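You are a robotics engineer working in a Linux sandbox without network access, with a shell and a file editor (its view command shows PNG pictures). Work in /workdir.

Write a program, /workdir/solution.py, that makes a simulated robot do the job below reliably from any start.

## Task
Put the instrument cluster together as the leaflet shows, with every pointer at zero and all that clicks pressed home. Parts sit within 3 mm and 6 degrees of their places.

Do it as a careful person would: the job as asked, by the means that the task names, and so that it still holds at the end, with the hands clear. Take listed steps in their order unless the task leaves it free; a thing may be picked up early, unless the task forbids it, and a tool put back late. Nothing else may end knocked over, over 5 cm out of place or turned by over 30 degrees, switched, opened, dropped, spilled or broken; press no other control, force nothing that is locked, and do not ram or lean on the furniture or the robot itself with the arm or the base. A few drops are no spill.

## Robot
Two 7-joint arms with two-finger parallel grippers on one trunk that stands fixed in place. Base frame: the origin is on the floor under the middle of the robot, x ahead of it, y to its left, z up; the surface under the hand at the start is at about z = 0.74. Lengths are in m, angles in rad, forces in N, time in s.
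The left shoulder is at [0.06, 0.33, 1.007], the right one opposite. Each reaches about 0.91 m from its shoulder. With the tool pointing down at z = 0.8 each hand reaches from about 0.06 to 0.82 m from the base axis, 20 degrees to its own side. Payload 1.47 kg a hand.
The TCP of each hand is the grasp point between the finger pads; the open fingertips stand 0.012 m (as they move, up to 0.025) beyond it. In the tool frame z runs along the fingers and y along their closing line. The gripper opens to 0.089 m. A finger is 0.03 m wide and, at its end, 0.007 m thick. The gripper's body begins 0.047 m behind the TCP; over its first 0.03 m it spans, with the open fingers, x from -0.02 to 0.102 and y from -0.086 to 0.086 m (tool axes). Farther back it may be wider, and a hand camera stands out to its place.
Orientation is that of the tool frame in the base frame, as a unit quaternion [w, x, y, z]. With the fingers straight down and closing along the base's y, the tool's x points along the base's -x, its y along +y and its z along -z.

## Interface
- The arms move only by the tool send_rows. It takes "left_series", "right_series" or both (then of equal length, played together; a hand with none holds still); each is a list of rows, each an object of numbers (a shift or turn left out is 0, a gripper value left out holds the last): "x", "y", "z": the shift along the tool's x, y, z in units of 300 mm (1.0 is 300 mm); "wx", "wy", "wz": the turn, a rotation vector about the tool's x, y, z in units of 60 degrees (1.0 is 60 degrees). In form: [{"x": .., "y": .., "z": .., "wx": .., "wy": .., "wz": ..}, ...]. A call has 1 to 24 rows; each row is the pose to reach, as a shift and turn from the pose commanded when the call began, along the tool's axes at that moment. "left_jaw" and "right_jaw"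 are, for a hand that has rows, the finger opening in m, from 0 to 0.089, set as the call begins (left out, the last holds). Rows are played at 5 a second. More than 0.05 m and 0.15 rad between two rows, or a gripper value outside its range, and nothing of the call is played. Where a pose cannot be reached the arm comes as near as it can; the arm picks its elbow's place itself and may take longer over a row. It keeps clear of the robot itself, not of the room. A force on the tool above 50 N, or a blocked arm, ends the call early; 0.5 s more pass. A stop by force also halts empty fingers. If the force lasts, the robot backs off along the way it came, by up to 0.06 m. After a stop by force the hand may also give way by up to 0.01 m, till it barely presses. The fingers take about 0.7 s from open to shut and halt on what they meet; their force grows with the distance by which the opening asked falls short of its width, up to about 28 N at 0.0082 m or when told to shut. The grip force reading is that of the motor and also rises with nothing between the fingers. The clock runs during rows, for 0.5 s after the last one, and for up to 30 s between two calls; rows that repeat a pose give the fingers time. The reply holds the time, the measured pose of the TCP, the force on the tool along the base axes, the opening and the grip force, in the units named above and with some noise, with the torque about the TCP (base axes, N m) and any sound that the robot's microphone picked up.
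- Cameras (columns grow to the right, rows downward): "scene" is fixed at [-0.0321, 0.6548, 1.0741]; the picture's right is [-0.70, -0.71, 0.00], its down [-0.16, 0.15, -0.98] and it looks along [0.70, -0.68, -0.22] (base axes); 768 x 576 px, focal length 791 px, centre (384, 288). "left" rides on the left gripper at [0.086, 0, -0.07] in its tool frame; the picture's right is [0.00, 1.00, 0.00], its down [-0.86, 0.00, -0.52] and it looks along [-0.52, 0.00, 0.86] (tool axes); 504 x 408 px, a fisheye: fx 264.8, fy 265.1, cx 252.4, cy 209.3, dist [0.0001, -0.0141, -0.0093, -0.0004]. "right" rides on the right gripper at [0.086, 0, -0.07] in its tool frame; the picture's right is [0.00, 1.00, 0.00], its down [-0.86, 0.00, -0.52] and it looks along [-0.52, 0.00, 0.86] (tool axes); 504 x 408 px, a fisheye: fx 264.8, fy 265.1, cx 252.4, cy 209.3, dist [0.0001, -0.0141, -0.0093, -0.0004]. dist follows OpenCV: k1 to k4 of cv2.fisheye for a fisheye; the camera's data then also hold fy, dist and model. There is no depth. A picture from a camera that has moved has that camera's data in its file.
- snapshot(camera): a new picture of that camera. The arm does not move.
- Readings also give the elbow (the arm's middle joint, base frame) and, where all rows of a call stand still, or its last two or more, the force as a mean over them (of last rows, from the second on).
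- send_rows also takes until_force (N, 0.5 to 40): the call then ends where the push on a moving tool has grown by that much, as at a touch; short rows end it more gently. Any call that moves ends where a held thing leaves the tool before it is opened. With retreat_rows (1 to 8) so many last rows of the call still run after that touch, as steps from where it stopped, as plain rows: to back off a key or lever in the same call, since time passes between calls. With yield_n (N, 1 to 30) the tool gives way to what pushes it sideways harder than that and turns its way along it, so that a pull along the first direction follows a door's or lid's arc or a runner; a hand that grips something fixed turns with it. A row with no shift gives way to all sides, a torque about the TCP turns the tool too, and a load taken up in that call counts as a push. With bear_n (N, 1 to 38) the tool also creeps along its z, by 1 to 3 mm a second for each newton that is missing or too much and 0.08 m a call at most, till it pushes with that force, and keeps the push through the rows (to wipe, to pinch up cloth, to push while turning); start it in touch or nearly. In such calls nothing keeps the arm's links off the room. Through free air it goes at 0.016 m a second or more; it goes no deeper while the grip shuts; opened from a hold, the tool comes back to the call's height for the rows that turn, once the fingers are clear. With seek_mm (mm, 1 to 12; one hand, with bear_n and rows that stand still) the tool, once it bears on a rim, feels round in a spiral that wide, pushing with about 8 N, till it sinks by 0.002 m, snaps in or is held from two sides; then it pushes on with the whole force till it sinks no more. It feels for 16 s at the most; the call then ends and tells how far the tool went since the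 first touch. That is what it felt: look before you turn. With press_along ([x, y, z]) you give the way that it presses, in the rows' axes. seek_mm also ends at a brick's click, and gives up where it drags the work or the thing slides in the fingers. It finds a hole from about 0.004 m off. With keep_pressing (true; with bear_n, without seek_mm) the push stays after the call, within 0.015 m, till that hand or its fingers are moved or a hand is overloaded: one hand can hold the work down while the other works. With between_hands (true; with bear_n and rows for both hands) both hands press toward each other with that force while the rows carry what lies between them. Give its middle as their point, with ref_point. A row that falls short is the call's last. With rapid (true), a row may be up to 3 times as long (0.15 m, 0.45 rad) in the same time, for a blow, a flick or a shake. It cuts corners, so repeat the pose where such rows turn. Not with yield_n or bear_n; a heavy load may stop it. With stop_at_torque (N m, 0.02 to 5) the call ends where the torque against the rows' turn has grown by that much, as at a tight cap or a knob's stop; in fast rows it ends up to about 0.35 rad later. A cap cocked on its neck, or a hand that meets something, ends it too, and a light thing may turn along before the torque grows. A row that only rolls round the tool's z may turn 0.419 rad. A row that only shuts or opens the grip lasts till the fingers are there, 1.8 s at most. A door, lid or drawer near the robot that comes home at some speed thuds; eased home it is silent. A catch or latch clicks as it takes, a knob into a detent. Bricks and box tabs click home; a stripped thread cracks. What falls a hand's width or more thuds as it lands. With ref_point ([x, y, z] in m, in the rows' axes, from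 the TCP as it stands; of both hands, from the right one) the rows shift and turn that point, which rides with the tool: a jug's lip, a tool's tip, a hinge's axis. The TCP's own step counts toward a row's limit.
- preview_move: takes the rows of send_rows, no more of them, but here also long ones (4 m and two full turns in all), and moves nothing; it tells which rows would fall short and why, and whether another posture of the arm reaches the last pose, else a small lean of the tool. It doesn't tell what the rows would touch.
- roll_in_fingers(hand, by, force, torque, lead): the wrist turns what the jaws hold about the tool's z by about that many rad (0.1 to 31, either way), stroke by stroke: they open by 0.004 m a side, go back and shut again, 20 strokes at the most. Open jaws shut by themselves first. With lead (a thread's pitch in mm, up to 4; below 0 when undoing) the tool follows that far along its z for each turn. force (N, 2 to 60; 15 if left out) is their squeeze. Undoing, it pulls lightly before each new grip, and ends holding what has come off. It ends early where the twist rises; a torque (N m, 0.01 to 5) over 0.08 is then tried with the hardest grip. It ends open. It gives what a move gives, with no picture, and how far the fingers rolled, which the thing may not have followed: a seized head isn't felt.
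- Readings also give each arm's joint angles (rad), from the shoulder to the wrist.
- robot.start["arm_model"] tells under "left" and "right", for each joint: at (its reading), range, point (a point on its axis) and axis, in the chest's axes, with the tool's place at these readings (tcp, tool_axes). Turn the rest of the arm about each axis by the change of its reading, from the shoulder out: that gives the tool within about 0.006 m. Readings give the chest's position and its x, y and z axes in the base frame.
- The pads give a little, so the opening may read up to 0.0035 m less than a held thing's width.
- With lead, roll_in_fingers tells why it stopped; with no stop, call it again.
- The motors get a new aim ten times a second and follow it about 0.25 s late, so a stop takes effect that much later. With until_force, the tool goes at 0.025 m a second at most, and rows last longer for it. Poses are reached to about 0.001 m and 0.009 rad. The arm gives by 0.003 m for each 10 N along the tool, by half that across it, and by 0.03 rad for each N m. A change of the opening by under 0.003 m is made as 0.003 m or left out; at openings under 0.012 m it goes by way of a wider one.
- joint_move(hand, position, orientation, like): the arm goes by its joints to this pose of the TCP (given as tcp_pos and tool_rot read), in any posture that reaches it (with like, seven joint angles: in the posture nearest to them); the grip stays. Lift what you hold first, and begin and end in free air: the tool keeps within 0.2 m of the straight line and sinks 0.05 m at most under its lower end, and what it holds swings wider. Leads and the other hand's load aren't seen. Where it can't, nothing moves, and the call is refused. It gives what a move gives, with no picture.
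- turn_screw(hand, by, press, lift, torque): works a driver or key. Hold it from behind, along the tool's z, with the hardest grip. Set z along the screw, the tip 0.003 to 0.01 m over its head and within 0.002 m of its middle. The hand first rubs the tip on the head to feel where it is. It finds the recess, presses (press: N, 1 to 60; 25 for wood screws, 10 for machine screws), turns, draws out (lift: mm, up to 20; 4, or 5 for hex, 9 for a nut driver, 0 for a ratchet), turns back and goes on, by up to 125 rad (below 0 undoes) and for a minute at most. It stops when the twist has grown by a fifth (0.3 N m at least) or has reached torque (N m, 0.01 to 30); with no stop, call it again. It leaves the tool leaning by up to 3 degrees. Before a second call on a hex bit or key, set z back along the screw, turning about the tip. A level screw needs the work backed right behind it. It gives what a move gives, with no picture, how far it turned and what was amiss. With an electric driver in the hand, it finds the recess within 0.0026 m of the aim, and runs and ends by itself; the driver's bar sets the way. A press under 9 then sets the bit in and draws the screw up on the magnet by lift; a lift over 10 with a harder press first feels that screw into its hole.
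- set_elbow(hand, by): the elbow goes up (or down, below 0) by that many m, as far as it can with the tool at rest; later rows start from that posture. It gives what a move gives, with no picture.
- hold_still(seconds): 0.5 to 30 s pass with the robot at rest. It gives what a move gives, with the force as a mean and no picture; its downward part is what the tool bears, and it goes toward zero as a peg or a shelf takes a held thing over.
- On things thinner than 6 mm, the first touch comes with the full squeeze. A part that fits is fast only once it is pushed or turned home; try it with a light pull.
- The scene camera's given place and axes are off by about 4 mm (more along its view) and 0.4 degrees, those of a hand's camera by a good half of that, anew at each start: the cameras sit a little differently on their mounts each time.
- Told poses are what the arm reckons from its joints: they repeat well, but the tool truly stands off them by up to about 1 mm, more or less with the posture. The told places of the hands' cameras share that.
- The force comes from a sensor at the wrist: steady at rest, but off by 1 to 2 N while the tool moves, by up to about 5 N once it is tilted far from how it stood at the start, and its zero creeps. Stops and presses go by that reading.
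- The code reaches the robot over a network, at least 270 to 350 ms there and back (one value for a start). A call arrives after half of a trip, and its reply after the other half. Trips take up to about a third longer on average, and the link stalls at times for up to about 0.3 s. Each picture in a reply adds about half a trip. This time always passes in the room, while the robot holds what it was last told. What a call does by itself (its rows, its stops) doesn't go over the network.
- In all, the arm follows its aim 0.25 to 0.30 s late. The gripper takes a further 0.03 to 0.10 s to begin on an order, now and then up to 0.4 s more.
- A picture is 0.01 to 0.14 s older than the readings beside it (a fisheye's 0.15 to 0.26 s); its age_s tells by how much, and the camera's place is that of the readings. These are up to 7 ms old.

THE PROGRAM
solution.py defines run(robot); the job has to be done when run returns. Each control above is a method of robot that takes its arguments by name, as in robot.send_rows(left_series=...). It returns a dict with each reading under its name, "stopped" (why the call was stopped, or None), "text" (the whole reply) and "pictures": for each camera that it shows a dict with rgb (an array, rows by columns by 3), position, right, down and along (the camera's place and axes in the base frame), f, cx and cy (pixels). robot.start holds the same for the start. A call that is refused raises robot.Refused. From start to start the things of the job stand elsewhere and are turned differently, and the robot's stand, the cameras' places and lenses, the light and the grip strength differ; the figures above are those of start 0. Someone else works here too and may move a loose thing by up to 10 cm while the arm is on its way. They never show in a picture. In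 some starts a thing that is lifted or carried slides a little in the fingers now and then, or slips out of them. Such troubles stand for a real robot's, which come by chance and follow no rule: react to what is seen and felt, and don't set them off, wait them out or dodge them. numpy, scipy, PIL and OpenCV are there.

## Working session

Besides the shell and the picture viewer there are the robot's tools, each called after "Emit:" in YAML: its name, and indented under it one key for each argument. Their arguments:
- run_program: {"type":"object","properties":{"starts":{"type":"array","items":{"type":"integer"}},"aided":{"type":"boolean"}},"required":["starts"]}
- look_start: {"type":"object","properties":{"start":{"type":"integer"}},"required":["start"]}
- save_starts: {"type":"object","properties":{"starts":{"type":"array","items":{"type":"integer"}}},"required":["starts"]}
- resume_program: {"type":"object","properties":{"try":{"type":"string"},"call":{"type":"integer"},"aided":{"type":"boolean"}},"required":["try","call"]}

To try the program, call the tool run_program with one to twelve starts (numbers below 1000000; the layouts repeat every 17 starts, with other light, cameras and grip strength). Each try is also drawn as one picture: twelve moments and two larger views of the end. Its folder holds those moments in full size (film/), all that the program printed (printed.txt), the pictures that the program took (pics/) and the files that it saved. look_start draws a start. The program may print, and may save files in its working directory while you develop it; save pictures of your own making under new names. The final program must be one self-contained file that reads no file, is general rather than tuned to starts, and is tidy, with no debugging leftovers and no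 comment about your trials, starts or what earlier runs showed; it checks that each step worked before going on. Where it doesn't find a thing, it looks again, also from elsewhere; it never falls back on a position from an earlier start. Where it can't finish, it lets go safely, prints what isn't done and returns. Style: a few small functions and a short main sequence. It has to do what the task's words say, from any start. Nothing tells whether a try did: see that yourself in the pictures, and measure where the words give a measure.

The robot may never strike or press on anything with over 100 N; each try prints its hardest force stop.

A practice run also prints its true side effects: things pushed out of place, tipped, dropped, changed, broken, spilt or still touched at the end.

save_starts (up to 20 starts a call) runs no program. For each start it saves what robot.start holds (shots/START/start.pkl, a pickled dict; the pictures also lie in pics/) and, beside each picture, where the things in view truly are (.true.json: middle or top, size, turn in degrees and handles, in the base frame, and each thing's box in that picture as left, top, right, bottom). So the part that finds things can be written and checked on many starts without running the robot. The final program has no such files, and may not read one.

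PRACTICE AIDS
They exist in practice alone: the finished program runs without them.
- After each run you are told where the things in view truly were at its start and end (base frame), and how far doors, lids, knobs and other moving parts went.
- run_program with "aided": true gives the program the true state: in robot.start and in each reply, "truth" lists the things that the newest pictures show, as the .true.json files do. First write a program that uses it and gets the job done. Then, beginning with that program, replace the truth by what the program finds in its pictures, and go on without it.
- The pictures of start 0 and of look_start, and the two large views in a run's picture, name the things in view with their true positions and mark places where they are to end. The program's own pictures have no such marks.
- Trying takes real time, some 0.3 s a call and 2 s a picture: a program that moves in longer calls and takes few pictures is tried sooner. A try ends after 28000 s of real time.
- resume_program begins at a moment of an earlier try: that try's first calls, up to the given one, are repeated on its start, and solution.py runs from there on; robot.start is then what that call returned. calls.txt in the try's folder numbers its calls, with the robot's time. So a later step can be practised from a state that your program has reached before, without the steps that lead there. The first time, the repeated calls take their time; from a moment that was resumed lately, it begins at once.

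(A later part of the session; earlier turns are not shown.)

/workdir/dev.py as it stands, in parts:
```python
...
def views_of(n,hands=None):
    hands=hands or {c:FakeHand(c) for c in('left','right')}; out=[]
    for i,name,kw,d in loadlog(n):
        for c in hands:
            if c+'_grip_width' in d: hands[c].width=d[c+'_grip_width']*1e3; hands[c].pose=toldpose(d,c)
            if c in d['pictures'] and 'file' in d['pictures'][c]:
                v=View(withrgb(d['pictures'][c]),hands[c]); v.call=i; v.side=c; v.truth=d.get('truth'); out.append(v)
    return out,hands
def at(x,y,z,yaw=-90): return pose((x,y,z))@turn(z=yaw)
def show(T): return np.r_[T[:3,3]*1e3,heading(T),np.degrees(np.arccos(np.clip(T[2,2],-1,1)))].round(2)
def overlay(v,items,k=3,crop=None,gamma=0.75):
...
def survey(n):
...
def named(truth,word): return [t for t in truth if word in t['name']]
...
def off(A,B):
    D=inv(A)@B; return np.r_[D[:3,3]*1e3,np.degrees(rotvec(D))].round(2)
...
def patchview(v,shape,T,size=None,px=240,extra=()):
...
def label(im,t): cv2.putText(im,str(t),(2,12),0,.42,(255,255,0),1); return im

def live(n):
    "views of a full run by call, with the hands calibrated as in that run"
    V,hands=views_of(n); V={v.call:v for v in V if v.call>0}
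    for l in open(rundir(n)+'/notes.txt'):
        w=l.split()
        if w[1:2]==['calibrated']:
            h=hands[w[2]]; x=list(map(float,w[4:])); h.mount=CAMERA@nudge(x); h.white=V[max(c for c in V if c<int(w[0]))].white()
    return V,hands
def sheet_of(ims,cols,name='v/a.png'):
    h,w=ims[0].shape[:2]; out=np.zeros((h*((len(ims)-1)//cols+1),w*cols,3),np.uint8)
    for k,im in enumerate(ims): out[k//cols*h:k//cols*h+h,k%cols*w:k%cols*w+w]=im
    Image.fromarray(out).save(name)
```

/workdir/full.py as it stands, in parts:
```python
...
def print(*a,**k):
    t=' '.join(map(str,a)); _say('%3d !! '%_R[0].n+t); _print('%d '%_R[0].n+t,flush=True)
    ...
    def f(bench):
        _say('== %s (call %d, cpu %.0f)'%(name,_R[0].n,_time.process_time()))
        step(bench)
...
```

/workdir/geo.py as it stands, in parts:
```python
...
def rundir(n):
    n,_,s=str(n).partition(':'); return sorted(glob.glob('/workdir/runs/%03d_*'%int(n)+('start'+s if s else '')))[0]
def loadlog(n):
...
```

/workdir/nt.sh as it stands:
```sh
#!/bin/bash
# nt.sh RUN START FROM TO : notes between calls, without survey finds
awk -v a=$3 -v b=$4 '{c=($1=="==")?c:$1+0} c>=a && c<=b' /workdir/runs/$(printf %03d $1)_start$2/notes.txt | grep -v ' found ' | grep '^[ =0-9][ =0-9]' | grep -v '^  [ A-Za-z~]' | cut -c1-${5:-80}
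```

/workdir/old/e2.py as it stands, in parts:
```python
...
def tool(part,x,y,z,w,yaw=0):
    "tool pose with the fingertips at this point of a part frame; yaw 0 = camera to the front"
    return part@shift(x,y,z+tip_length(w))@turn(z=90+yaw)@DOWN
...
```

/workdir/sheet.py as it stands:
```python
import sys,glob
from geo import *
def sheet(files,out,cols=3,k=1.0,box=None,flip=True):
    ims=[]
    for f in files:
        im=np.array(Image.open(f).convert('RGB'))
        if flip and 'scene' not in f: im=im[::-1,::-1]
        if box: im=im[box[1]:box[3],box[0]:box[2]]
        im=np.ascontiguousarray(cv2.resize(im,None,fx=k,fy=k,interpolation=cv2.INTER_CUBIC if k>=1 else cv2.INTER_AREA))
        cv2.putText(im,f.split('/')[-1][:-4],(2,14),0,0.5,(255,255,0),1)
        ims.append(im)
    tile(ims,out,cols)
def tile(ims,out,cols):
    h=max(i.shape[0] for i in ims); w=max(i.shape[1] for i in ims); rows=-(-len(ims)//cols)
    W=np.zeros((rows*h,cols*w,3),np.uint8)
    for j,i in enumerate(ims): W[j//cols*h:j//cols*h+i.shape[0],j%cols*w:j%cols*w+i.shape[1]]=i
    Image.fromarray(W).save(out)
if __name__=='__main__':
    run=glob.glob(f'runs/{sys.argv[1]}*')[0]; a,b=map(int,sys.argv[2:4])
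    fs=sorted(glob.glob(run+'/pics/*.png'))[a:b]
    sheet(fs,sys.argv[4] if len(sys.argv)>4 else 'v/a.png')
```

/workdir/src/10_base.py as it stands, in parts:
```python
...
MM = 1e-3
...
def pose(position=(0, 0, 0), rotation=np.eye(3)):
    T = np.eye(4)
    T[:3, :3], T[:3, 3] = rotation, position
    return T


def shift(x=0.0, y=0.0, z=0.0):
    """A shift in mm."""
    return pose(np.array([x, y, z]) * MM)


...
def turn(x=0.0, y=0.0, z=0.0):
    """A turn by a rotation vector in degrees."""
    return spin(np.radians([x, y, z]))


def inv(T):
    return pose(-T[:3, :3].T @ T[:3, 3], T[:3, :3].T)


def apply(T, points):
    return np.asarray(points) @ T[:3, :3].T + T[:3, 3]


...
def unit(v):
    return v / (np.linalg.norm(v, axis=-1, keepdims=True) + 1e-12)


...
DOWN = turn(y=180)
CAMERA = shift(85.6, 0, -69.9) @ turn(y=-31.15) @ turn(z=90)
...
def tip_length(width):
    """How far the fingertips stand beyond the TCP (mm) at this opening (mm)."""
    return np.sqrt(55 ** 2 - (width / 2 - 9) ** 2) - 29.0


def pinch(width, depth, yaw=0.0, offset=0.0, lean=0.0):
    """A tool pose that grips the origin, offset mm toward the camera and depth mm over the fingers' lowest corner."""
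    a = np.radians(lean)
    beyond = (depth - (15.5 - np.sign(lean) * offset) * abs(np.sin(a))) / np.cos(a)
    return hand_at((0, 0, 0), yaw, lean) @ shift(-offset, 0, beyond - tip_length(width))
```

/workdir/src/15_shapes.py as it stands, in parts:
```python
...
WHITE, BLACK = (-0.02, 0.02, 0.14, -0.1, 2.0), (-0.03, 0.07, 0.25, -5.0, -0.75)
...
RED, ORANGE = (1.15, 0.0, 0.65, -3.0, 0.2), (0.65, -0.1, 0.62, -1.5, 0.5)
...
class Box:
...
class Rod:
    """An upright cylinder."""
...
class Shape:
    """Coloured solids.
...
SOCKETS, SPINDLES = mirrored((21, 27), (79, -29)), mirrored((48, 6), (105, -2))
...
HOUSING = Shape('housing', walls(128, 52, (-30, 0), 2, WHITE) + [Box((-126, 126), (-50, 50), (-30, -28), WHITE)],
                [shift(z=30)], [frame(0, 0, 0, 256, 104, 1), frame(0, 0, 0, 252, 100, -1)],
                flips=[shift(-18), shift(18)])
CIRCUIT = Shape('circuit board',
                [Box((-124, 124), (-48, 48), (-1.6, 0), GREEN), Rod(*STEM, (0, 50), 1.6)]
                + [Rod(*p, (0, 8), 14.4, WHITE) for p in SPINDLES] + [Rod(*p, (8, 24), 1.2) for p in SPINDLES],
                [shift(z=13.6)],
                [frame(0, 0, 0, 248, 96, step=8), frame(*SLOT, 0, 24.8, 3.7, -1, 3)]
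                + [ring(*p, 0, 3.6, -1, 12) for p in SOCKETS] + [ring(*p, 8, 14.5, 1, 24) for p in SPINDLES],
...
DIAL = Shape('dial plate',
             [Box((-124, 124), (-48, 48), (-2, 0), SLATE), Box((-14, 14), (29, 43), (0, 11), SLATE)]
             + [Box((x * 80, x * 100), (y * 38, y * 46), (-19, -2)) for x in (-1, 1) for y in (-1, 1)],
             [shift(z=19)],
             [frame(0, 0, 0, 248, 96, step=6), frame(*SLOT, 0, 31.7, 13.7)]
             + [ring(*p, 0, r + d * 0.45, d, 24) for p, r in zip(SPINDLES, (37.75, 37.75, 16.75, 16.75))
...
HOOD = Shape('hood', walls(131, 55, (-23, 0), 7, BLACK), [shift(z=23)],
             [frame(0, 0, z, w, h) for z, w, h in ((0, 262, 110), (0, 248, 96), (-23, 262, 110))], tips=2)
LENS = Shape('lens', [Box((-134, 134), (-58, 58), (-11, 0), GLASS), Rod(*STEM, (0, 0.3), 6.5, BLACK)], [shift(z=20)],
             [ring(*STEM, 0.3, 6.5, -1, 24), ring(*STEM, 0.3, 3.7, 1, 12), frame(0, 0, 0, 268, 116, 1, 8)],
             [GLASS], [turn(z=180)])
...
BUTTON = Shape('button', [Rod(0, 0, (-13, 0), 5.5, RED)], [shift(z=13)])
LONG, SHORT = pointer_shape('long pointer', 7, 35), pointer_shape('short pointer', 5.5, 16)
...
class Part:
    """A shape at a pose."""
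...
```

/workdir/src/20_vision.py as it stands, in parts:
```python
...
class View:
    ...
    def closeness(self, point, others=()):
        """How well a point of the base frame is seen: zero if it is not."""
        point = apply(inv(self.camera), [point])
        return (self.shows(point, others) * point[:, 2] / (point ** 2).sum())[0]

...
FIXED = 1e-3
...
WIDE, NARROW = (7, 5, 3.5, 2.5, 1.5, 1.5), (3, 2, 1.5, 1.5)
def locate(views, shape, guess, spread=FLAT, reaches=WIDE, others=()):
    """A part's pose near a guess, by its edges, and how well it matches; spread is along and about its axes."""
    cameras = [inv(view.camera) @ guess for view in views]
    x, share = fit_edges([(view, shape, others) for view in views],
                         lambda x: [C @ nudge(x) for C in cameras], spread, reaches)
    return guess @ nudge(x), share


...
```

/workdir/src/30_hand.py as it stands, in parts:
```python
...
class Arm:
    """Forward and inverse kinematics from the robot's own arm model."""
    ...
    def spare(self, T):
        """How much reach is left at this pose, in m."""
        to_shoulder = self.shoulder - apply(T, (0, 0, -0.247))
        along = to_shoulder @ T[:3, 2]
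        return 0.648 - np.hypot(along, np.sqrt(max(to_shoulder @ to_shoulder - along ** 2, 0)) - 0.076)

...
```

View /workdir/v/a.png

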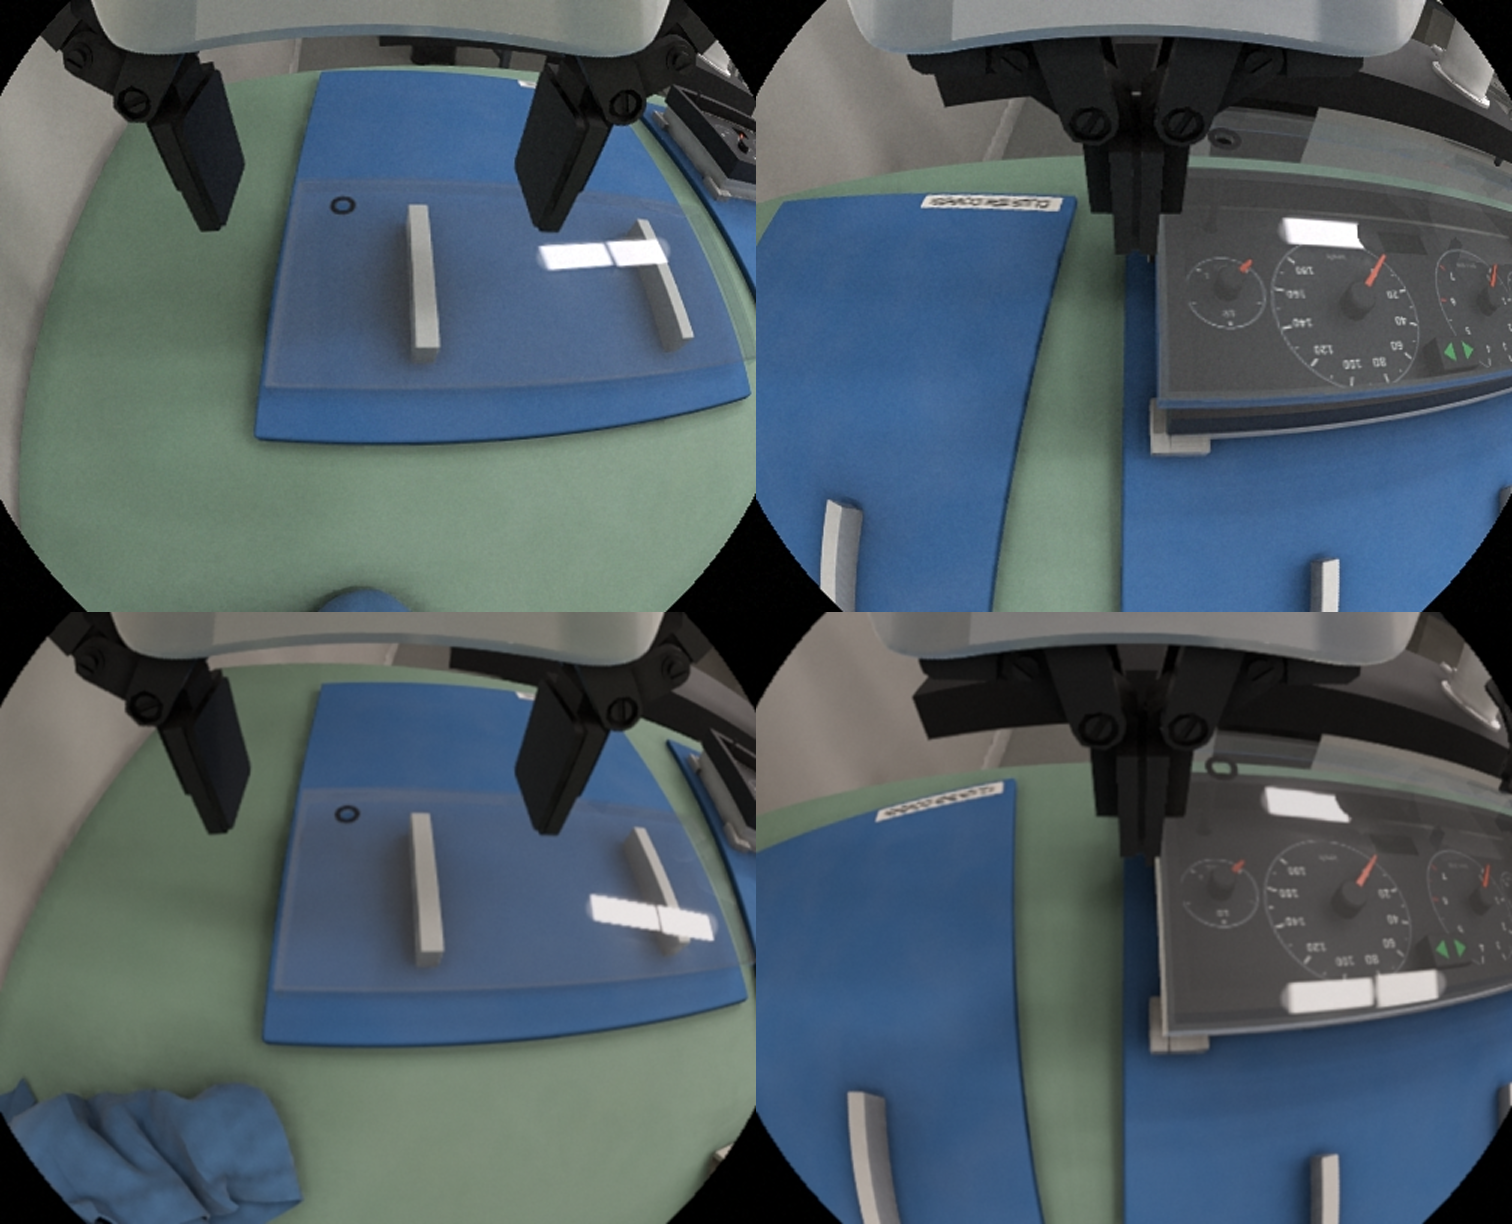

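```bash
cd /workdir && ./nt.sh 23 3 54 335 70 | grep -v plan | cut -c1-62 | awk '{printf "%s%s", $0, (NR%2?"  |  ":"\n")}'; echo;  ./nt.sh 23 7 54 235 70 | grep -E "touch|over|in hand|needle|remea|lies" | cut -c1-62 | awk '{printf "%s%s", $0, (NR%2?"  |  ":"\n")}'
```

```text
 54 lies circuit board 0.96 -0.9 -0.3 0.5 0 0.1 0.1  |  == dial plate (call 54, cpu 51)
 60 remeasure circuit board 0.89 -0.4 -1.1 -0.4 0 0 -0.2  |   67 inspect dial plate 0.88 603.2 304.9 766.3 -89.9 0.4
 71 still dial plate 0.89 -0.1 -0.2 0.1 0 0 0  |   78 in hand dial plate 0.92 0.4 0 0.4 0.1 -0.5 0.1
 80 in hand dial plate 0.87 0 0 0 0 0 0  |   82 in hand dial plate 0.84 0 0 0 0 0 0
 85 over  1.52 0.2 0.8 1.6 -0.2 -0.1 0  |   88 lies dial plate 0.66 0.4 1 0 0.5 -0.1 0
== pointer (call 88, cpu 53)  |   92 inspect long pointer 0.84 452.1 328.2 762.5 134.3 0
 94 still long pointer 0.85 -0.8 -0.2 0 0 0 0.1  |  101 in hand long pointer 0.69 -1.3 0 -0.1 0 0 0
104 touch long pointer -1.35 456.1 66.4 811.3 -44.9 179.8  |  107 over  2.20 -0.1 0 2.2 0 -0.3 0.1
110 over  -0.80 0.1 0.2 -0.8 0 -0.3 0.1  |  113 needle long pointer 0.78 -1.7 0.1 0.6 0 0 0.2
117 top  -1.21 458 69.4 812.4 -45 180  |  122 needle long pointer 0.78 -1.4 0 -0.2 0 0 0.3
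== pointer (call 122, cpu 53)  |  126 inspect long pointer 0.86 452.3 220.2 762.9 134.7 0
128 still long pointer 0.81 -1.1 0 -0.1 0 0 -0.2  |  135 in hand long pointer 0.51 -1.4 0.1 -0.1 0 0 0.1
138 touch long pointer -2.00 456.5 -30.6 811.9 -44.8 179.7  |  141 over  1.20 -0.2 0 1.2 -0.1 -0.3 0.1
144 needle long pointer 0.76 -1.1 -0.3 0.7 0 0 0.7  |  148 top  -1.11 458 -26.6 812.4 -44.9 180
153 needle long pointer 0.79 -1.6 0.1 -0.3 0 0 0.1  |  == pointer (call 153, cpu 54)
157 inspect short pointer 0.81 452.4 382.6 761 135.3 0  |  160 still short pointer 0.83 -1.5 0.3 0 0 0 -0.9
167 in hand short pointer 0.50 -1.3 -0.2 -0.1 0 0 -2.9  |  170 touch short pointer -0.39 451 131.2 810.9 132.5 179.7
173 over  3.90 0 0 3.9 0.1 -0.3 0.3  |  176 over  3.80 -0.4 -0.5 3.8 0.1 -0.3 0.3
179 over  3.90 0.1 0.7 3.9 0.1 -0.3 0.3  |  182 over  4.00 0.4 0.2 4 0.1 -0.3 0.3
185 over  4.00 -1.2 -0.3 4 0.1 -0.3 0.3  |  188 over  3.90 0.7 -0.8 3.9 0.1 -0.3 0.3
191 over  4.10 -0.2 0.2 4.1 0.1 -0.3 0.3  |  194 over  4.00 -0.4 -0.2 4 0.1 -0.3 0.3
197 over  3.90 0.7 -0.5 3.9 0.1 -0.3 0.3  |  200 over  3.80 -0.7 0.7 3.8 0.1 -0.3 0.3
203 over  3.90 0.6 -1.2 3.9 0.1 -0.3 0.3  |  206 over  3.80 0.7 1.1 3.8 0.1 -0.3 0.3
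209 over  3.90 0.2 0.1 3.9 0.1 -0.3 0.3  |  212 over  4.00 -0.9 -1 4 0.1 -0.3 0.3
215 over  3.70 0.3 -1.5 3.7 0.1 -0.3 0.3  |  218 over  3.80 0.7 0.2 3.8 0.1 -0.3 0.3
221 over  3.90 -0.3 -0.7 3.9 0.1 -0.3 0.3  |  224 over  4.00 -1.2 0.4 4 0.1 -0.3 0.3
227 over  3.90 -0.6 1.2 3.9 0.1 -0.3 0.3  |  230 over  4.00 1.2 1.3 4 0.1 -0.3 0.3
233 over  3.00 1.8 -0.3 3 0.1 -0.3 0.3  |  236 over  3.90 0.7 0.1 3.9 0.1 -0.3 0.3
239 over  4.00 -0.5 0 4 0.1 -0.3 0.3  |  242 over  3.70 0 -1.4 3.7 0.1 -0.3 0.3
242 !! pointer: the short pointer did not go in  |  == pointer (call 249, cpu 55)
268 inspect short pointer 0.85 452.3 274.3 763.4 134.7 0  |  270 still short pointer 0.72 -1.3 0.2 -0.1 0 0 0.2
277 in hand short pointer 0.61 -1.3 0.1 -0.1 0 0 4.1  |  279 touch short pointer -2.50 448.3 123.4 811 -40.9 179.4
282 over  -1.30 0.3 0.4 -1.3 0 -0.6 0  |  285 needle short pointer 0.71 -1.9 0.1 0.6 0 0 2.4
289 top  -1.41 450 126.4 812.4 -40.9 180  |  294 needle short pointer 0.78 -1.8 0.5 -0.4 0 0 1.6
== pointer (call 294, cpu 82)  |  298 inspect short pointer 0.84 454.3 486.6 749.2 115.1 0
300 still short pointer 0.06 0 0 0 0 0 0  |  304 inspect short pointer 0.05 455 485 749.1 114.9 0
306 still short pointer 0.79 0.8 0.4 0 0 0 0.8  |  313 in hand short pointer 0.45 -0.9 -0.1 0 0 0 1.6
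316 touch short pointer -0.29 447.5 -86.9 811.1 -43.3 179.4  |  319 over  -1.10 0.2 0 -1.1 0.1 -0.6 0.1
322 needle short pointer 0.59 -1.5 -0.2 0.7 0 0 0  |  326 top  -1.31 450 -83.6 812.4 -43.4 180
331 needle short pointer 0.72 -1.6 0.3 -0.3 0 0 -0.2  |  == hood (call 331, cpu 84)

 54 lies circuit board 0.98 -0.3 0 0 0 0.1 0  |   60 remeasure circuit board 0.81 -0.8 -2.7 -0.6 0 0 0.1
 73 in hand dial plate 0.94 -0.4 -0.1 0.2 0 0.7 0  |   75 in hand dial plate 0.94 0 0 0 0 0 0
 77 in hand dial plate 0.95 0 0 0 0 0 0  |   80 over  1.00 0.3 0.5 1 0.1 -0.1 0.1
 83 lies dial plate 0.88 0.3 0.7 0.2 0 0.1 0.1  |   96 in hand long pointer 0.62 -0.5 0 0 0 0 0.2
 99 touch long pointer -3.58 455.1 -34 811.7 -44.9 179.7  |  102 over  3.40 -0.7 0.1 3.4 0 0.3 -0.3
105 over  3.40 0.1 -0.4 3.4 0 0.3 -0.3  |  108 over  3.40 0.1 -0.1 3.4 0 0.3 -0.3
111 over  3.30 -0.1 0.1 3.3 0 0.3 -0.3  |  114 over  3.30 0.5 0.4 3.3 0 0.3 -0.3
117 over  3.40 -0.5 0.6 3.4 0 0.3 -0.3  |  120 over  3.20 0 -0.4 3.2 0 0.3 -0.3
123 over  2.10 0.7 -0.6 2.1 0 0.3 -0.3  |  126 over  2.60 0 -0.4 2.6 0 0.3 -0.3
129 over  1.10 0.5 -0.1 1.1 0 0.3 -0.3  |  132 needle long pointer 0.77 -0.8 -0.1 0.7 0 0 0
141 needle long pointer 0.79 -1 0.4 -0.3 0 0 -0.2  |  154 in hand long pointer 0.75 -1.8 0.2 -0.1 0 0 -0.4
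157 touch long pointer -0.84 455.9 -130.4 808.8 -45.4 179.7  |  160 over  -0.50 0 0.4 -0.5 0.2 0.2 -0.2
163 needle long pointer 0.62 -1.3 0.2 0.6 0 0 -0.5  |  172 needle long pointer 0.76 -1.1 0.5 -0.2 0 0 0.3
185 in hand short pointer 0.54 -1.2 0 -0.1 0 0 0.7  |  187 touch short pointer -2.62 447.4 22.1 808.3 -44.4 179.6
190 over  1.60 -0.4 0 1.6 0.3 0.2 -0.2  |  193 needle short pointer 0.70 -1.2 0.2 0.8 0 0 -1.2
202 needle short pointer 0.77 -1.7 0.1 -0.3 0 0 -0.7  |  215 in hand short pointer 0.45 -1.2 -0.1 -0.1 0 0 0.5
218 touch short pointer -2.45 447.1 -187.6 809.4 -44.5 179.7  |  221 over  -1.00 0.7 0.4 -1 0.2 0.2 -0.1
224 needle short pointer 0.68 -1.4 0.5 0.6 0 0 0.8  |  233 needle short pointer 0.78 -1.3 0.3 -0.2 0 0 0
```

```bash
cd /workdir && python3 - <<'E'
from dev import *
V,h=live('23:0')
L=at(.6339,-.4234,.768,-96.1)
a=overlay(V[289],[(LENS,L)],k=3)[330:1000,250:1512]
b=overlay(V[235],[(HOUSING,at(.5028,-.0802,.7783))],k=3)[450:1120,100:1362]
Image.fromarray(np.vstack([a,b])).save('v/a.png')
for sp in ((2,2,1,FIXED,FIXED,1),(2,2,.1,FIXED,FIXED,1)):
    H=at(.5028,-.0802,.7783); hood=Part(HOOD,H@shift(z=18.2+48))
    T,s=locate([V[235]],HOUSING,H,sp,WIDE,[hood]); print(off(H,T),s)
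E
```

```text
[-0.2   0.94  0.03 -0.   -0.   -0.24] 0.9536423841059603
[-0.21  0.96  0.   -0.   -0.   -0.24] 0.9536423841059603
```

View /workdir/v/a.png

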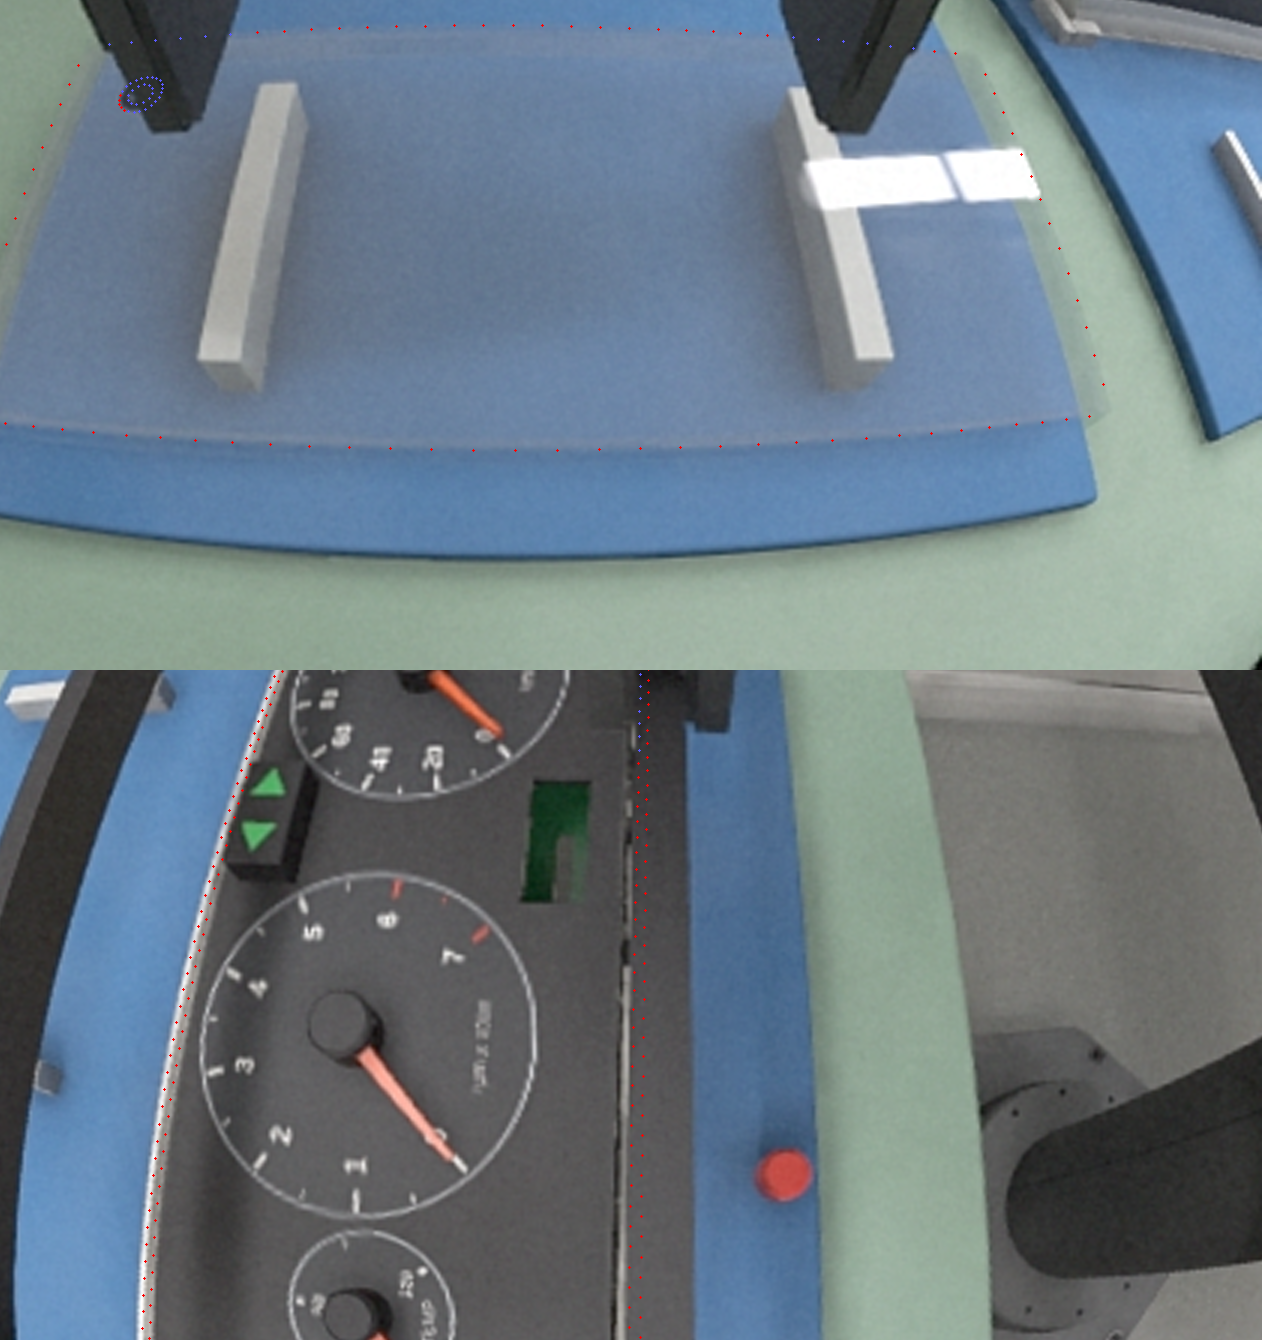

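```bash
cd /workdir && cat > t21.py <<'E'
from dev import *
V,h=live('23:0')
ims=[]
def tr(v,word,near):
    return min(named(v.truth,word),key=lambda t:np.linalg.norm(np.array(t['centre'])-near))
for c,shape,P in ((86,LONG,(.503,.2286,.764)),(88,LONG,(.503,.2286,.764)),(90,LONG,(.503,.2286,.764)),(97,LONG,None),(109,LONG,(.509,-.0305,.789)),(118,LONG,(.509,-.0305,.788)),(163,SHORT,(.503,.283,.764)),(170,SHORT,None)):
    v=V[c]
    if P is None: T=v.tool@inv(shift(z=-4)@pinch(14,3,0))
    else: T=at(*P,135)
    T2,s=locate([v],shape,T,(2,2,.1,FIXED,FIXED,4))
    print(c,off(T,T2),s,show(T2),tr(v,'pointer',T[:3,3])['centre'],tr(v,'pointer',T[:3,3])['foot_top_z'])
    hub=Shape('h',shape.solids[:1])
    a=patchview(v,hub,T2,size=16,px=380)
    ims.append(label(a,c))
sheet_of(ims,4)
E
python3 t21.py
```

```text
86 [ 0.22 -0.01 -0.01  0.   -0.    0.07] 0.8701298701298701 [502.85 228.77 763.99 135.07   0.  ] [0.494, 0.237, 0.759] [0.754, 0.764]
88 [-0.01  0.55 -0.01 -0.   -0.   -1.24] 0.8387096774193549 [502.62 228.2  763.99 133.76   0.  ] [0.494, 0.237, 0.759] [0.754, 0.764]
90 [-0.82 -0.15 -0.01 -0.   -0.   -0.05] 0.8926174496644296 [503.68 228.13 763.99 134.95   0.  ] [0.494, 0.237, 0.759] [0.754, 0.764]
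97 [ 1.27 -0.2   0.    0.    0.   -0.72] 0.5833333333333334 [509.05 -29.66 823.14 134.35   0.  ] [0.5, -0.022, 0.819] [0.814, 0.824]
109 [-1.33  0.03 -0.01  0.   -0.   -0.07] 0.7874015748031497 [509.92 -31.46 788.99 134.93   0.  ] [0.501, -0.023, 0.784] [0.779, 0.789]
118 [-0.97 -0.39 -0.    0.   -0.    0.61] 0.8110236220472441 [509.96 -30.91 788.   135.61   0.  ] [0.501, -0.023, 0.783] [0.778, 0.788]
163 [-1.38  0.36 -0.   -0.   -0.    0.13] 0.7590361445783133 [503.72 281.77 764.   135.13   0.  ] [0.5, 0.285, 0.759] [0.754, 0.764]
170 [ 3.42 -0.3   0.   -0.   -0.   -0.48] 0.7560975609756098 [500.64  28.32 820.04 134.49   0.11] [0.5, 0.029, 0.818] [0.813, 0.823]
```

View /workdir/v/a.png

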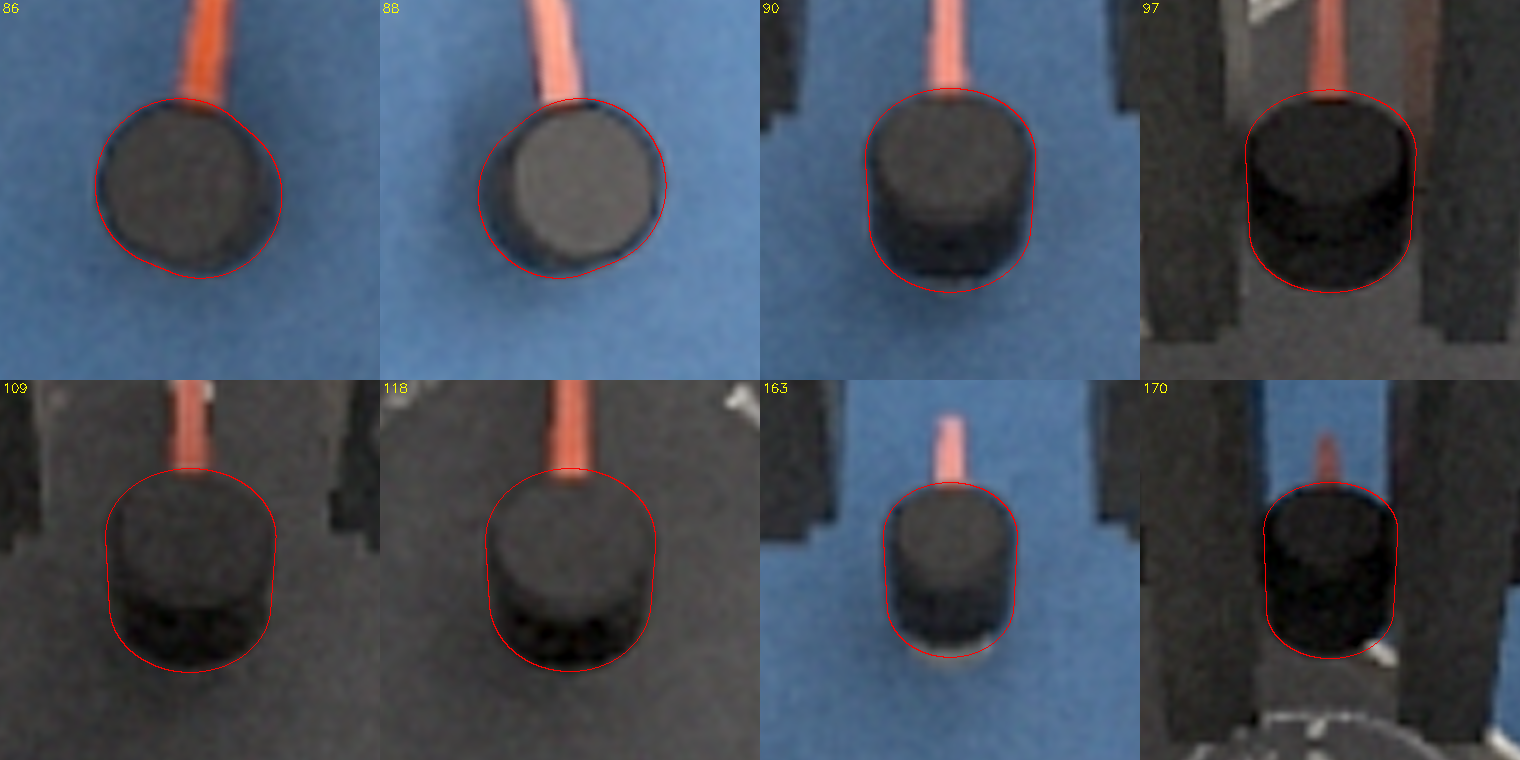

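```bash
cd /workdir && cat > t21.py <<'E'
from dev import *
ims=[]
for r,P,cs in (('23:0',(.503,-.080,.7575),(97,131,170,201)),('23:3',(.4535,.020,.7575),(101,135,167,313)),('23:7',(.453,-.0805,.7575),(96,154,185,215))):
    V,h=live(r)
    for k,c in enumerate(cs):
        v=V[c]; C=at(*P)
        k=np.argmin([np.linalg.norm((apply(C,np.array([*s,0])*MM)-v.tool[:3,3])[:2]) for s in SPINDLES])
        pin=Shape('pin',[Rod(0,0,(-8,0),1.2)])
        T=C@shift(*SPINDLES[k],26)
        ims.append(label(patchview(v,pin,T,size=10,px=300),c))
sheet_of(ims,4)
E
python3 t21.py
```

```text
(no output)
```

View /workdir/v/a.png

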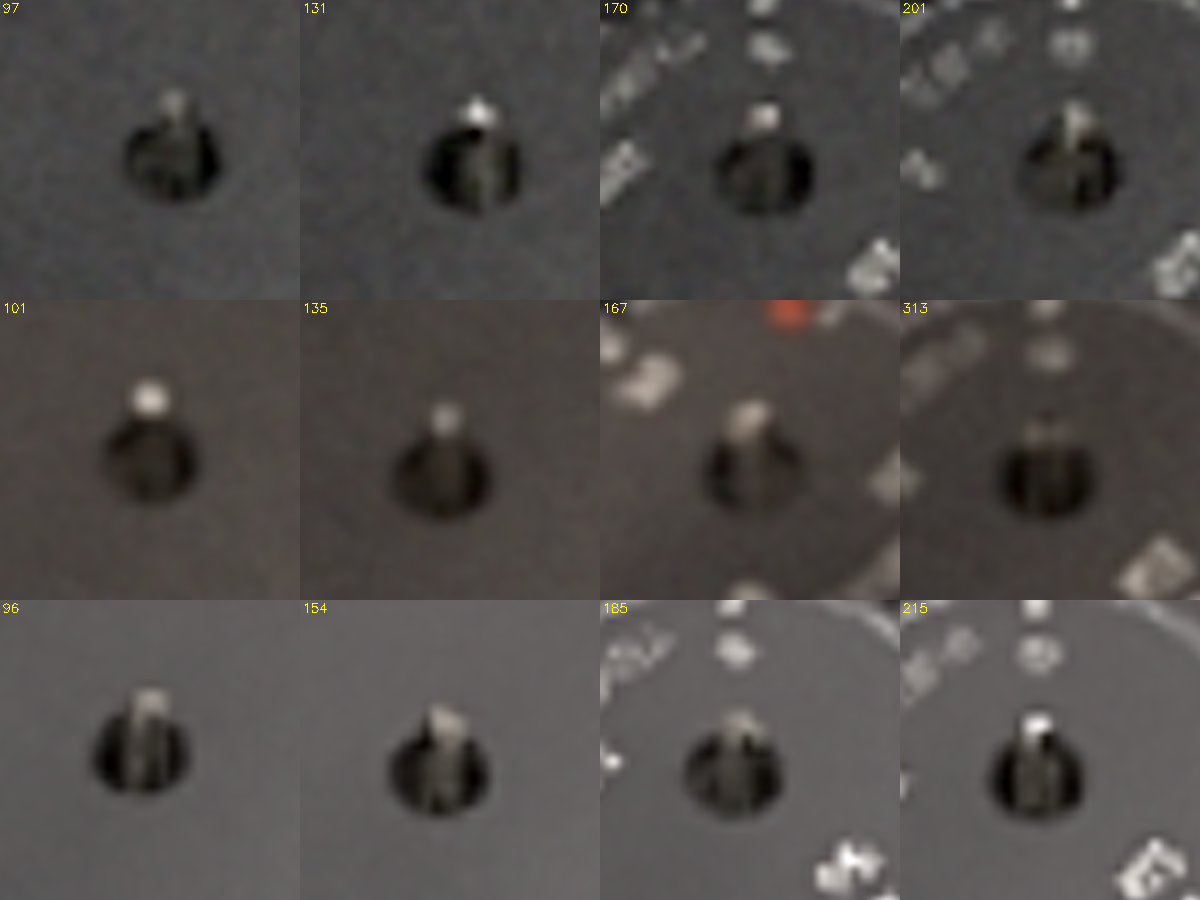

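```bash
cd /workdir && cat > t22.py <<'E'
from dev import *
import re
data=[]
for r in ('23:0','23:3','23:7'):
    V,h=live(r); L=open(rundir(r)+'/notes.txt').read().split('\n'); cs=sorted(V)
    for i,l in enumerate(L):
        m=re.match(r'\s*(\d+) inspect (long|short) pointer (\S+) (.*)',l)
        if m and float(m[3])>.6:
            c=int(m[1]); k=cs.index(c); x=list(map(float,m[4].split()))
            if x[2]<755: continue
            data.append((m[2],[V[cs[k-1]],V[c]],V[cs[k+1]],V[cs[k+2]],at(*np.array(x[:3])/1e3,x[3]),r))
def mk(r,cap,ch,body,L,bot=-10,nz=(-6,-4.5),w=1.1):
    return Shape('p',[Rod(0,0,(bot,-ch),r-body,BLACK),Rod(0,0,(-ch,0),r-cap,BLACK),Box((r-body,L),(-w,w),nz,ORANGE)])
for par in [(0,.1,0,{}),(1,3,.3,{}),(1,2,.5,{}),(1,4,.5,{}),(1,1,.5,{}),(1,3,.5,dict(nz=(-5,-3.5))),(1,3,.5,dict(nz=(-7,-5.5)))]:
    out=[]
    for name,far,near,held,T,r in data:
        S=mk(7 if name=='long' else 5.5,*par[:3],35 if name=='long' else 16,**par[3])
        A,s=locate(far,S,T,(3,3,2,FIXED,FIXED,5)); B,s2=locate([near],S,A,(2,2,.1,FIXED,FIXED,2))
        out.append([A[2,3]*1e3,s,*off(A,B)[:2],s2])
    print(par,np.mean(out,0),np.std(out,0))
E
python3 t22.py
```

```text
(0, 0.1, 0, {}) [762.231   0.751  -0.69   -0.126   0.831] [0.735 0.055 0.519 0.281 0.031]
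(1, 3, 0.3, {}) [763.771   0.605  -0.95    0.12    0.72 ] [1.032 0.043 0.594 0.381 0.05 ]
(1, 2, 0.5, {}) [763.54    0.608  -0.764   0.345   0.659] [1.022 0.042 0.526 0.31  0.055]
(1, 4, 0.5, {}) [763.227   0.602  -0.492   0.454   0.599] [1.062 0.033 0.555 0.368 0.087]
(1, 1, 0.5, {}) [763.772   0.631  -0.622   0.067   0.618] [0.949 0.032 0.584 0.333 0.069]
(1, 3, 0.5, {'nz': (-5, -3.5)}) [762.454   0.6     0.072   0.531   0.606] [1.126 0.027 0.842 0.405 0.07 ]
(1, 3, 0.5, {'nz': (-7, -5.5)}) [764.235   0.614  -0.861   0.26    0.669] [0.847 0.04  0.465 0.308 0.065]
```

```bash
cd /workdir && cat > t21.py <<'E'
from dev import *
V,h=live('23:0')
cs=[c for c in V if 317<c<=323]; print(cs)
ims=[]
for z in (.7576,.761):
    T,s=locate([V[c] for c in cs],BUTTON,at(.4205,-.0083,z),(3,3,.1,FIXED,FIXED,FIXED)); print(show(T),s)
    for c in cs: ims.append(label(patchview(V[c],BUTTON,T,size=14,px=330),c))
sheet_of(ims,4)
print(named(V[cs[0]].truth,'button'))
E
python3 t21.py
```

```text
[321, 323]
[420.59  -8.28 757.6  -90.     0.  ] 0.8456375838926175
[420.25  -7.42 761.   -90.     0.  ] 0.5234899328859061
[{'name': 'red trip button', 'centre': [0.42, -0.009, 0.754], 'size': [0.011, 0.011, 0.013], 'yaw': -32.0, 'tilt': 0, 'foot_top_z': [0.748, 0.761]}]
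```

View /workdir/v/a.png

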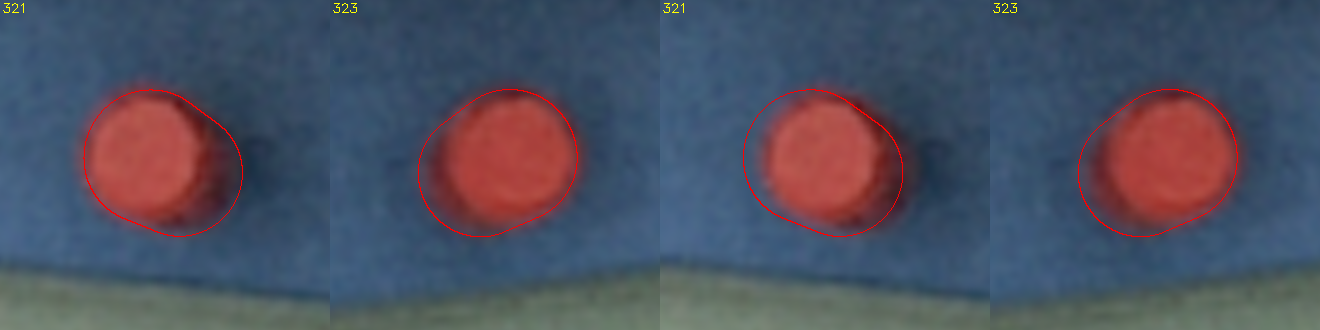

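```bash
cd /workdir && cat > t23.py <<'E'
from dev import *
import re
for r in ('23:0','23:3','23:7'):
    V,h=live(r); L=open(rundir(r)+'/notes.txt').read().split('\n'); cs=sorted(V)
    log={i:d for i,n,k,d in loadlog(r)}
    for l in L:
        m=re.match(r'\s*(\d+) inspect (dial plate|circuit board|hood) (\S+) (.*)',l)
        if m:
            c=int(m[1]); k=cs.index(c); x=list(map(float,m[4].split())); S={'d':DIAL,'c':CIRCUIT,'h':HOOD}[m[2][0]]
            T=at(*np.array(x[:3])/1e3,x[3]); a,b=V[cs[k-1]],V[c]
            A=locate([a],S,T,(2,2,2,FIXED,FIXED,1))[0]; B=locate([b],S,T,(2,2,2,FIXED,FIXED,1))[0]
            way=unit(b.tool[:3,3]-a.tool[:3,3])
            def cam(v):
                p=log[v.call]['pictures'][v.side]; return (np.array(p['position'])-(v.tool@CAMERA)[:3,3])@way*1e3
            print(r,m[2],a.side,'second-first along way %.2f'%((B-A)[:3,3]@way*1e3),'z',(np.array([A[2,3],B[2,3]])*1e3).round(1),'cam',round(cam(a),2),round(cam(b),2),log[c]['pictures'][a.side].get('age_s'))
E
python3 t23.py
```

```text
23:0 circuit board right second-first along way 0.11 z [762.3 762.3] cam 0.48 0.26 0.193
23:0 dial plate left second-first along way -0.22 z [767.2 767.1] cam -0.78 -0.47 0.244
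23:0 hood right second-first along way -0.15 z [771.5 770.9] cam -0.73 -0.72 0.187
23:3 circuit board right second-first along way 0.31 z [760.5 760.7] cam -0.4 -0.79 0.179
23:3 dial plate left second-first along way -0.03 z [766.5 765.6] cam 0.42 0.11 0.244
23:3 hood right second-first along way 0.44 z [770.2 770. ] cam 0.24 -0.06 0.183
23:7 circuit board right second-first along way 0.24 z [760.2 760.7] cam 0.21 -0.28 0.177
23:7 dial plate left second-first along way -0.91 z [763.8 759.5] cam 0.62 0.65 0.181
23:7 hood right second-first along way -0.24 z [770.3 769.7] cam -0.66 -0.84 0.2
```

```bash
cd /workdir && cat > t21.py <<'E'
from dev import *
V,h=live('23:0')
S=[V[321],V[323]]
ims=[]
for rt,ht,rb in ((4.8,2,5.5),(4.6,5,5.5),(4.7,8,5.5),(4.7,12.9,4.7),(5,12.9,5)):
    B=Shape('b',[Rod(0,0,(-ht,0),rt,RED),Rod(0,0,(-13,-ht),rb,RED)])
    T,s=locate(S,B,at(.4205,-.0083,.761),(3,3,2,FIXED,FIXED,FIXED)); print(rt,ht,rb,show(T),s)
V2,h2=views_of(15)
for v in V2[-6:]:
    if v.truth and named(v.truth,'button'):
        t=named(v.truth,'button')[0]; T=pose(t['centre'])@shift(z=6.5)
        if v.closeness(T[:3,3])>0: ims.append(label(patchview(v,Shape('n',[Rod(0,0,(-13,0),5.5)]),T,size=14,px=330),v.call))
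sheet_of(ims[:4],4)
E
python3 t21.py
```

```text
4.8 2 5.5 [420.57  -8.17 759.49 -90.     0.  ] 0.7316017316017316
4.6 5 5.5 [420.4   -8.34 760.85 -90.     0.  ] 0.7464788732394366
4.7 8 5.5 [420.09  -8.26 760.81 -90.     0.  ] 0.6826923076923077
4.7 12.9 4.7 [419.97  -8.1  759.72 -90.     0.  ] 0.7263157894736842
5 12.9 5 [420.15  -8.15 759.1  -90.     0.  ] 0.745
```

View /workdir/v/a.png

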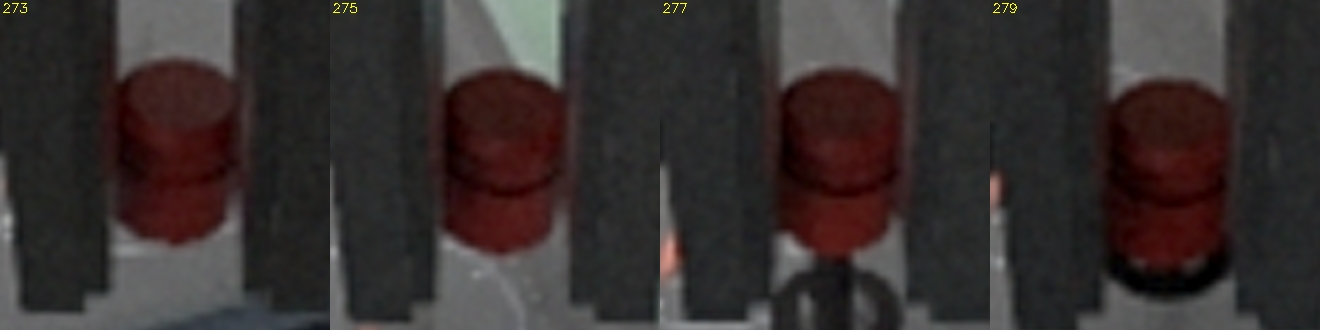

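```bash
cd /workdir && cat > t24.py <<'E'
from dev import *
import json
for n in range(17):
    st=pickle.load(open('shots/%d/start.pkl'%n,'rb')); V,h,T=survey(n); T=[t for t in T if 'yaw' in t]
    l=named(T,'lens')[0]; L=at(*l['centre'][:2],.768,l['yaw']); H=at(*named(T,'housing')[0]['centre'][:2],.798)
    A={s:Arm(st,s) for s in('left','right')}
    def hl(lean): return shift(-134,-58,-3)@turn(z=45)@shift(10)@turn(y=-lean)@DOWN@turn(z=180)@shift(-15,0,.9-tip_length(20))
    def hr(lean): return shift(134,58,0)@turn(z=225)@shift(10)@turn(y=-lean)@DOWN@shift(15,0,7-tip_length(20))
    def least(arm,f,leans,P):
        for a in leans:
            if arm.spare(P@f(a))>.004: return a
    b=named(T,'small blue')[0]
    print(n,show(L)[[0,1,3]],'left',least(A['left'],hl,range(0,70),L),least(A['left'],hl,range(0,70),H),'right',least(A['right'],hr,range(0,-50,-1),L),least(A['right'],hr,range(0,-50,-1),H),b['size'],off(L,at(*b['centre'],b['yaw']))[:3])
E
python3 t24.py
```

```text
0 [ 634. -424.  -96.] left 20 0 right 0 0 [0.286, 0.31, 0.026] [ -0.59 -80.5  -15.  ]
1 [ 651. -320.  -97.] left 6 0 right 0 0 [0.286, 0.31, 0.026] [  0.69 -79.51 -15.  ]
2 [ 691. -352.  -80.] left 14 0 right -3 0 [0.286, 0.31, 0.026] [  0.07 -80.23 -15.  ]
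3 [ 594. -313.  -86.] left 0 0 right 0 0 [0.286, 0.31, 0.026] [  0.4  -80.22 -15.  ]
4 [ 690. -305.  -81.] left 7 0 right 0 0 [0.286, 0.31, 0.026] [ -0.51 -79.9  -15.  ]
5 [ 618. -308.  -89.] left 0 0 right 0 0 [0.286, 0.31, 0.026] [ -0.4  -80.01 -15.  ]
6 [ 545. -385.  -90.] left 0 0 right 0 0 [0.286, 0.31, 0.026] [  0. -80. -15.]
7 [ 593. -403.  -81.] left 9 0 right 0 0 [0.286, 0.31, 0.026] [  0.48 -80.06 -15.  ]
8 [ 607. -379.  -95.] left 8 0 right 0 0 [0.286, 0.31, 0.026] [ -0.   -80.31 -15.  ]
9 [ 655. -405.  -94.] left 20 0 right 0 0 [0.286, 0.31, 0.026] [  0.59 -80.15 -15.  ]
10 [ 710. -246.  -86.] left 3 0 right -1 0 [0.286, 0.31, 0.026] [ -0.59 -80.15 -15.  ]
11 [ 664. -286.  -90.] left 1 0 right 0 0 [0.286, 0.31, 0.026] [  0. -80. -15.]
12 [ 597. -296.  -92.] left 0 0 right 0 0 [0.286, 0.31, 0.026] [ -0.21 -80.06 -15.  ]
13 [ 649. -358.  -93.] left 10 0 right 0 0 [0.286, 0.31, 0.026] [  0.19 -80.1  -15.  ]
14 [ 750. -373.  -84.] left 30 0 right -17 0 [0.286, 0.31, 0.026] [ -0.41 -80.4  -15.  ]
15 [ 671. -250.  -88.] left 0 0 right 0 0 [0.286, 0.31, 0.026] [  0.21 -80.06 -15.  ]
16 [ 623. -366.  -90.] left 7 0 right 0 0 [0.286, 0.31, 0.026] [  1. -80. -15.]
```

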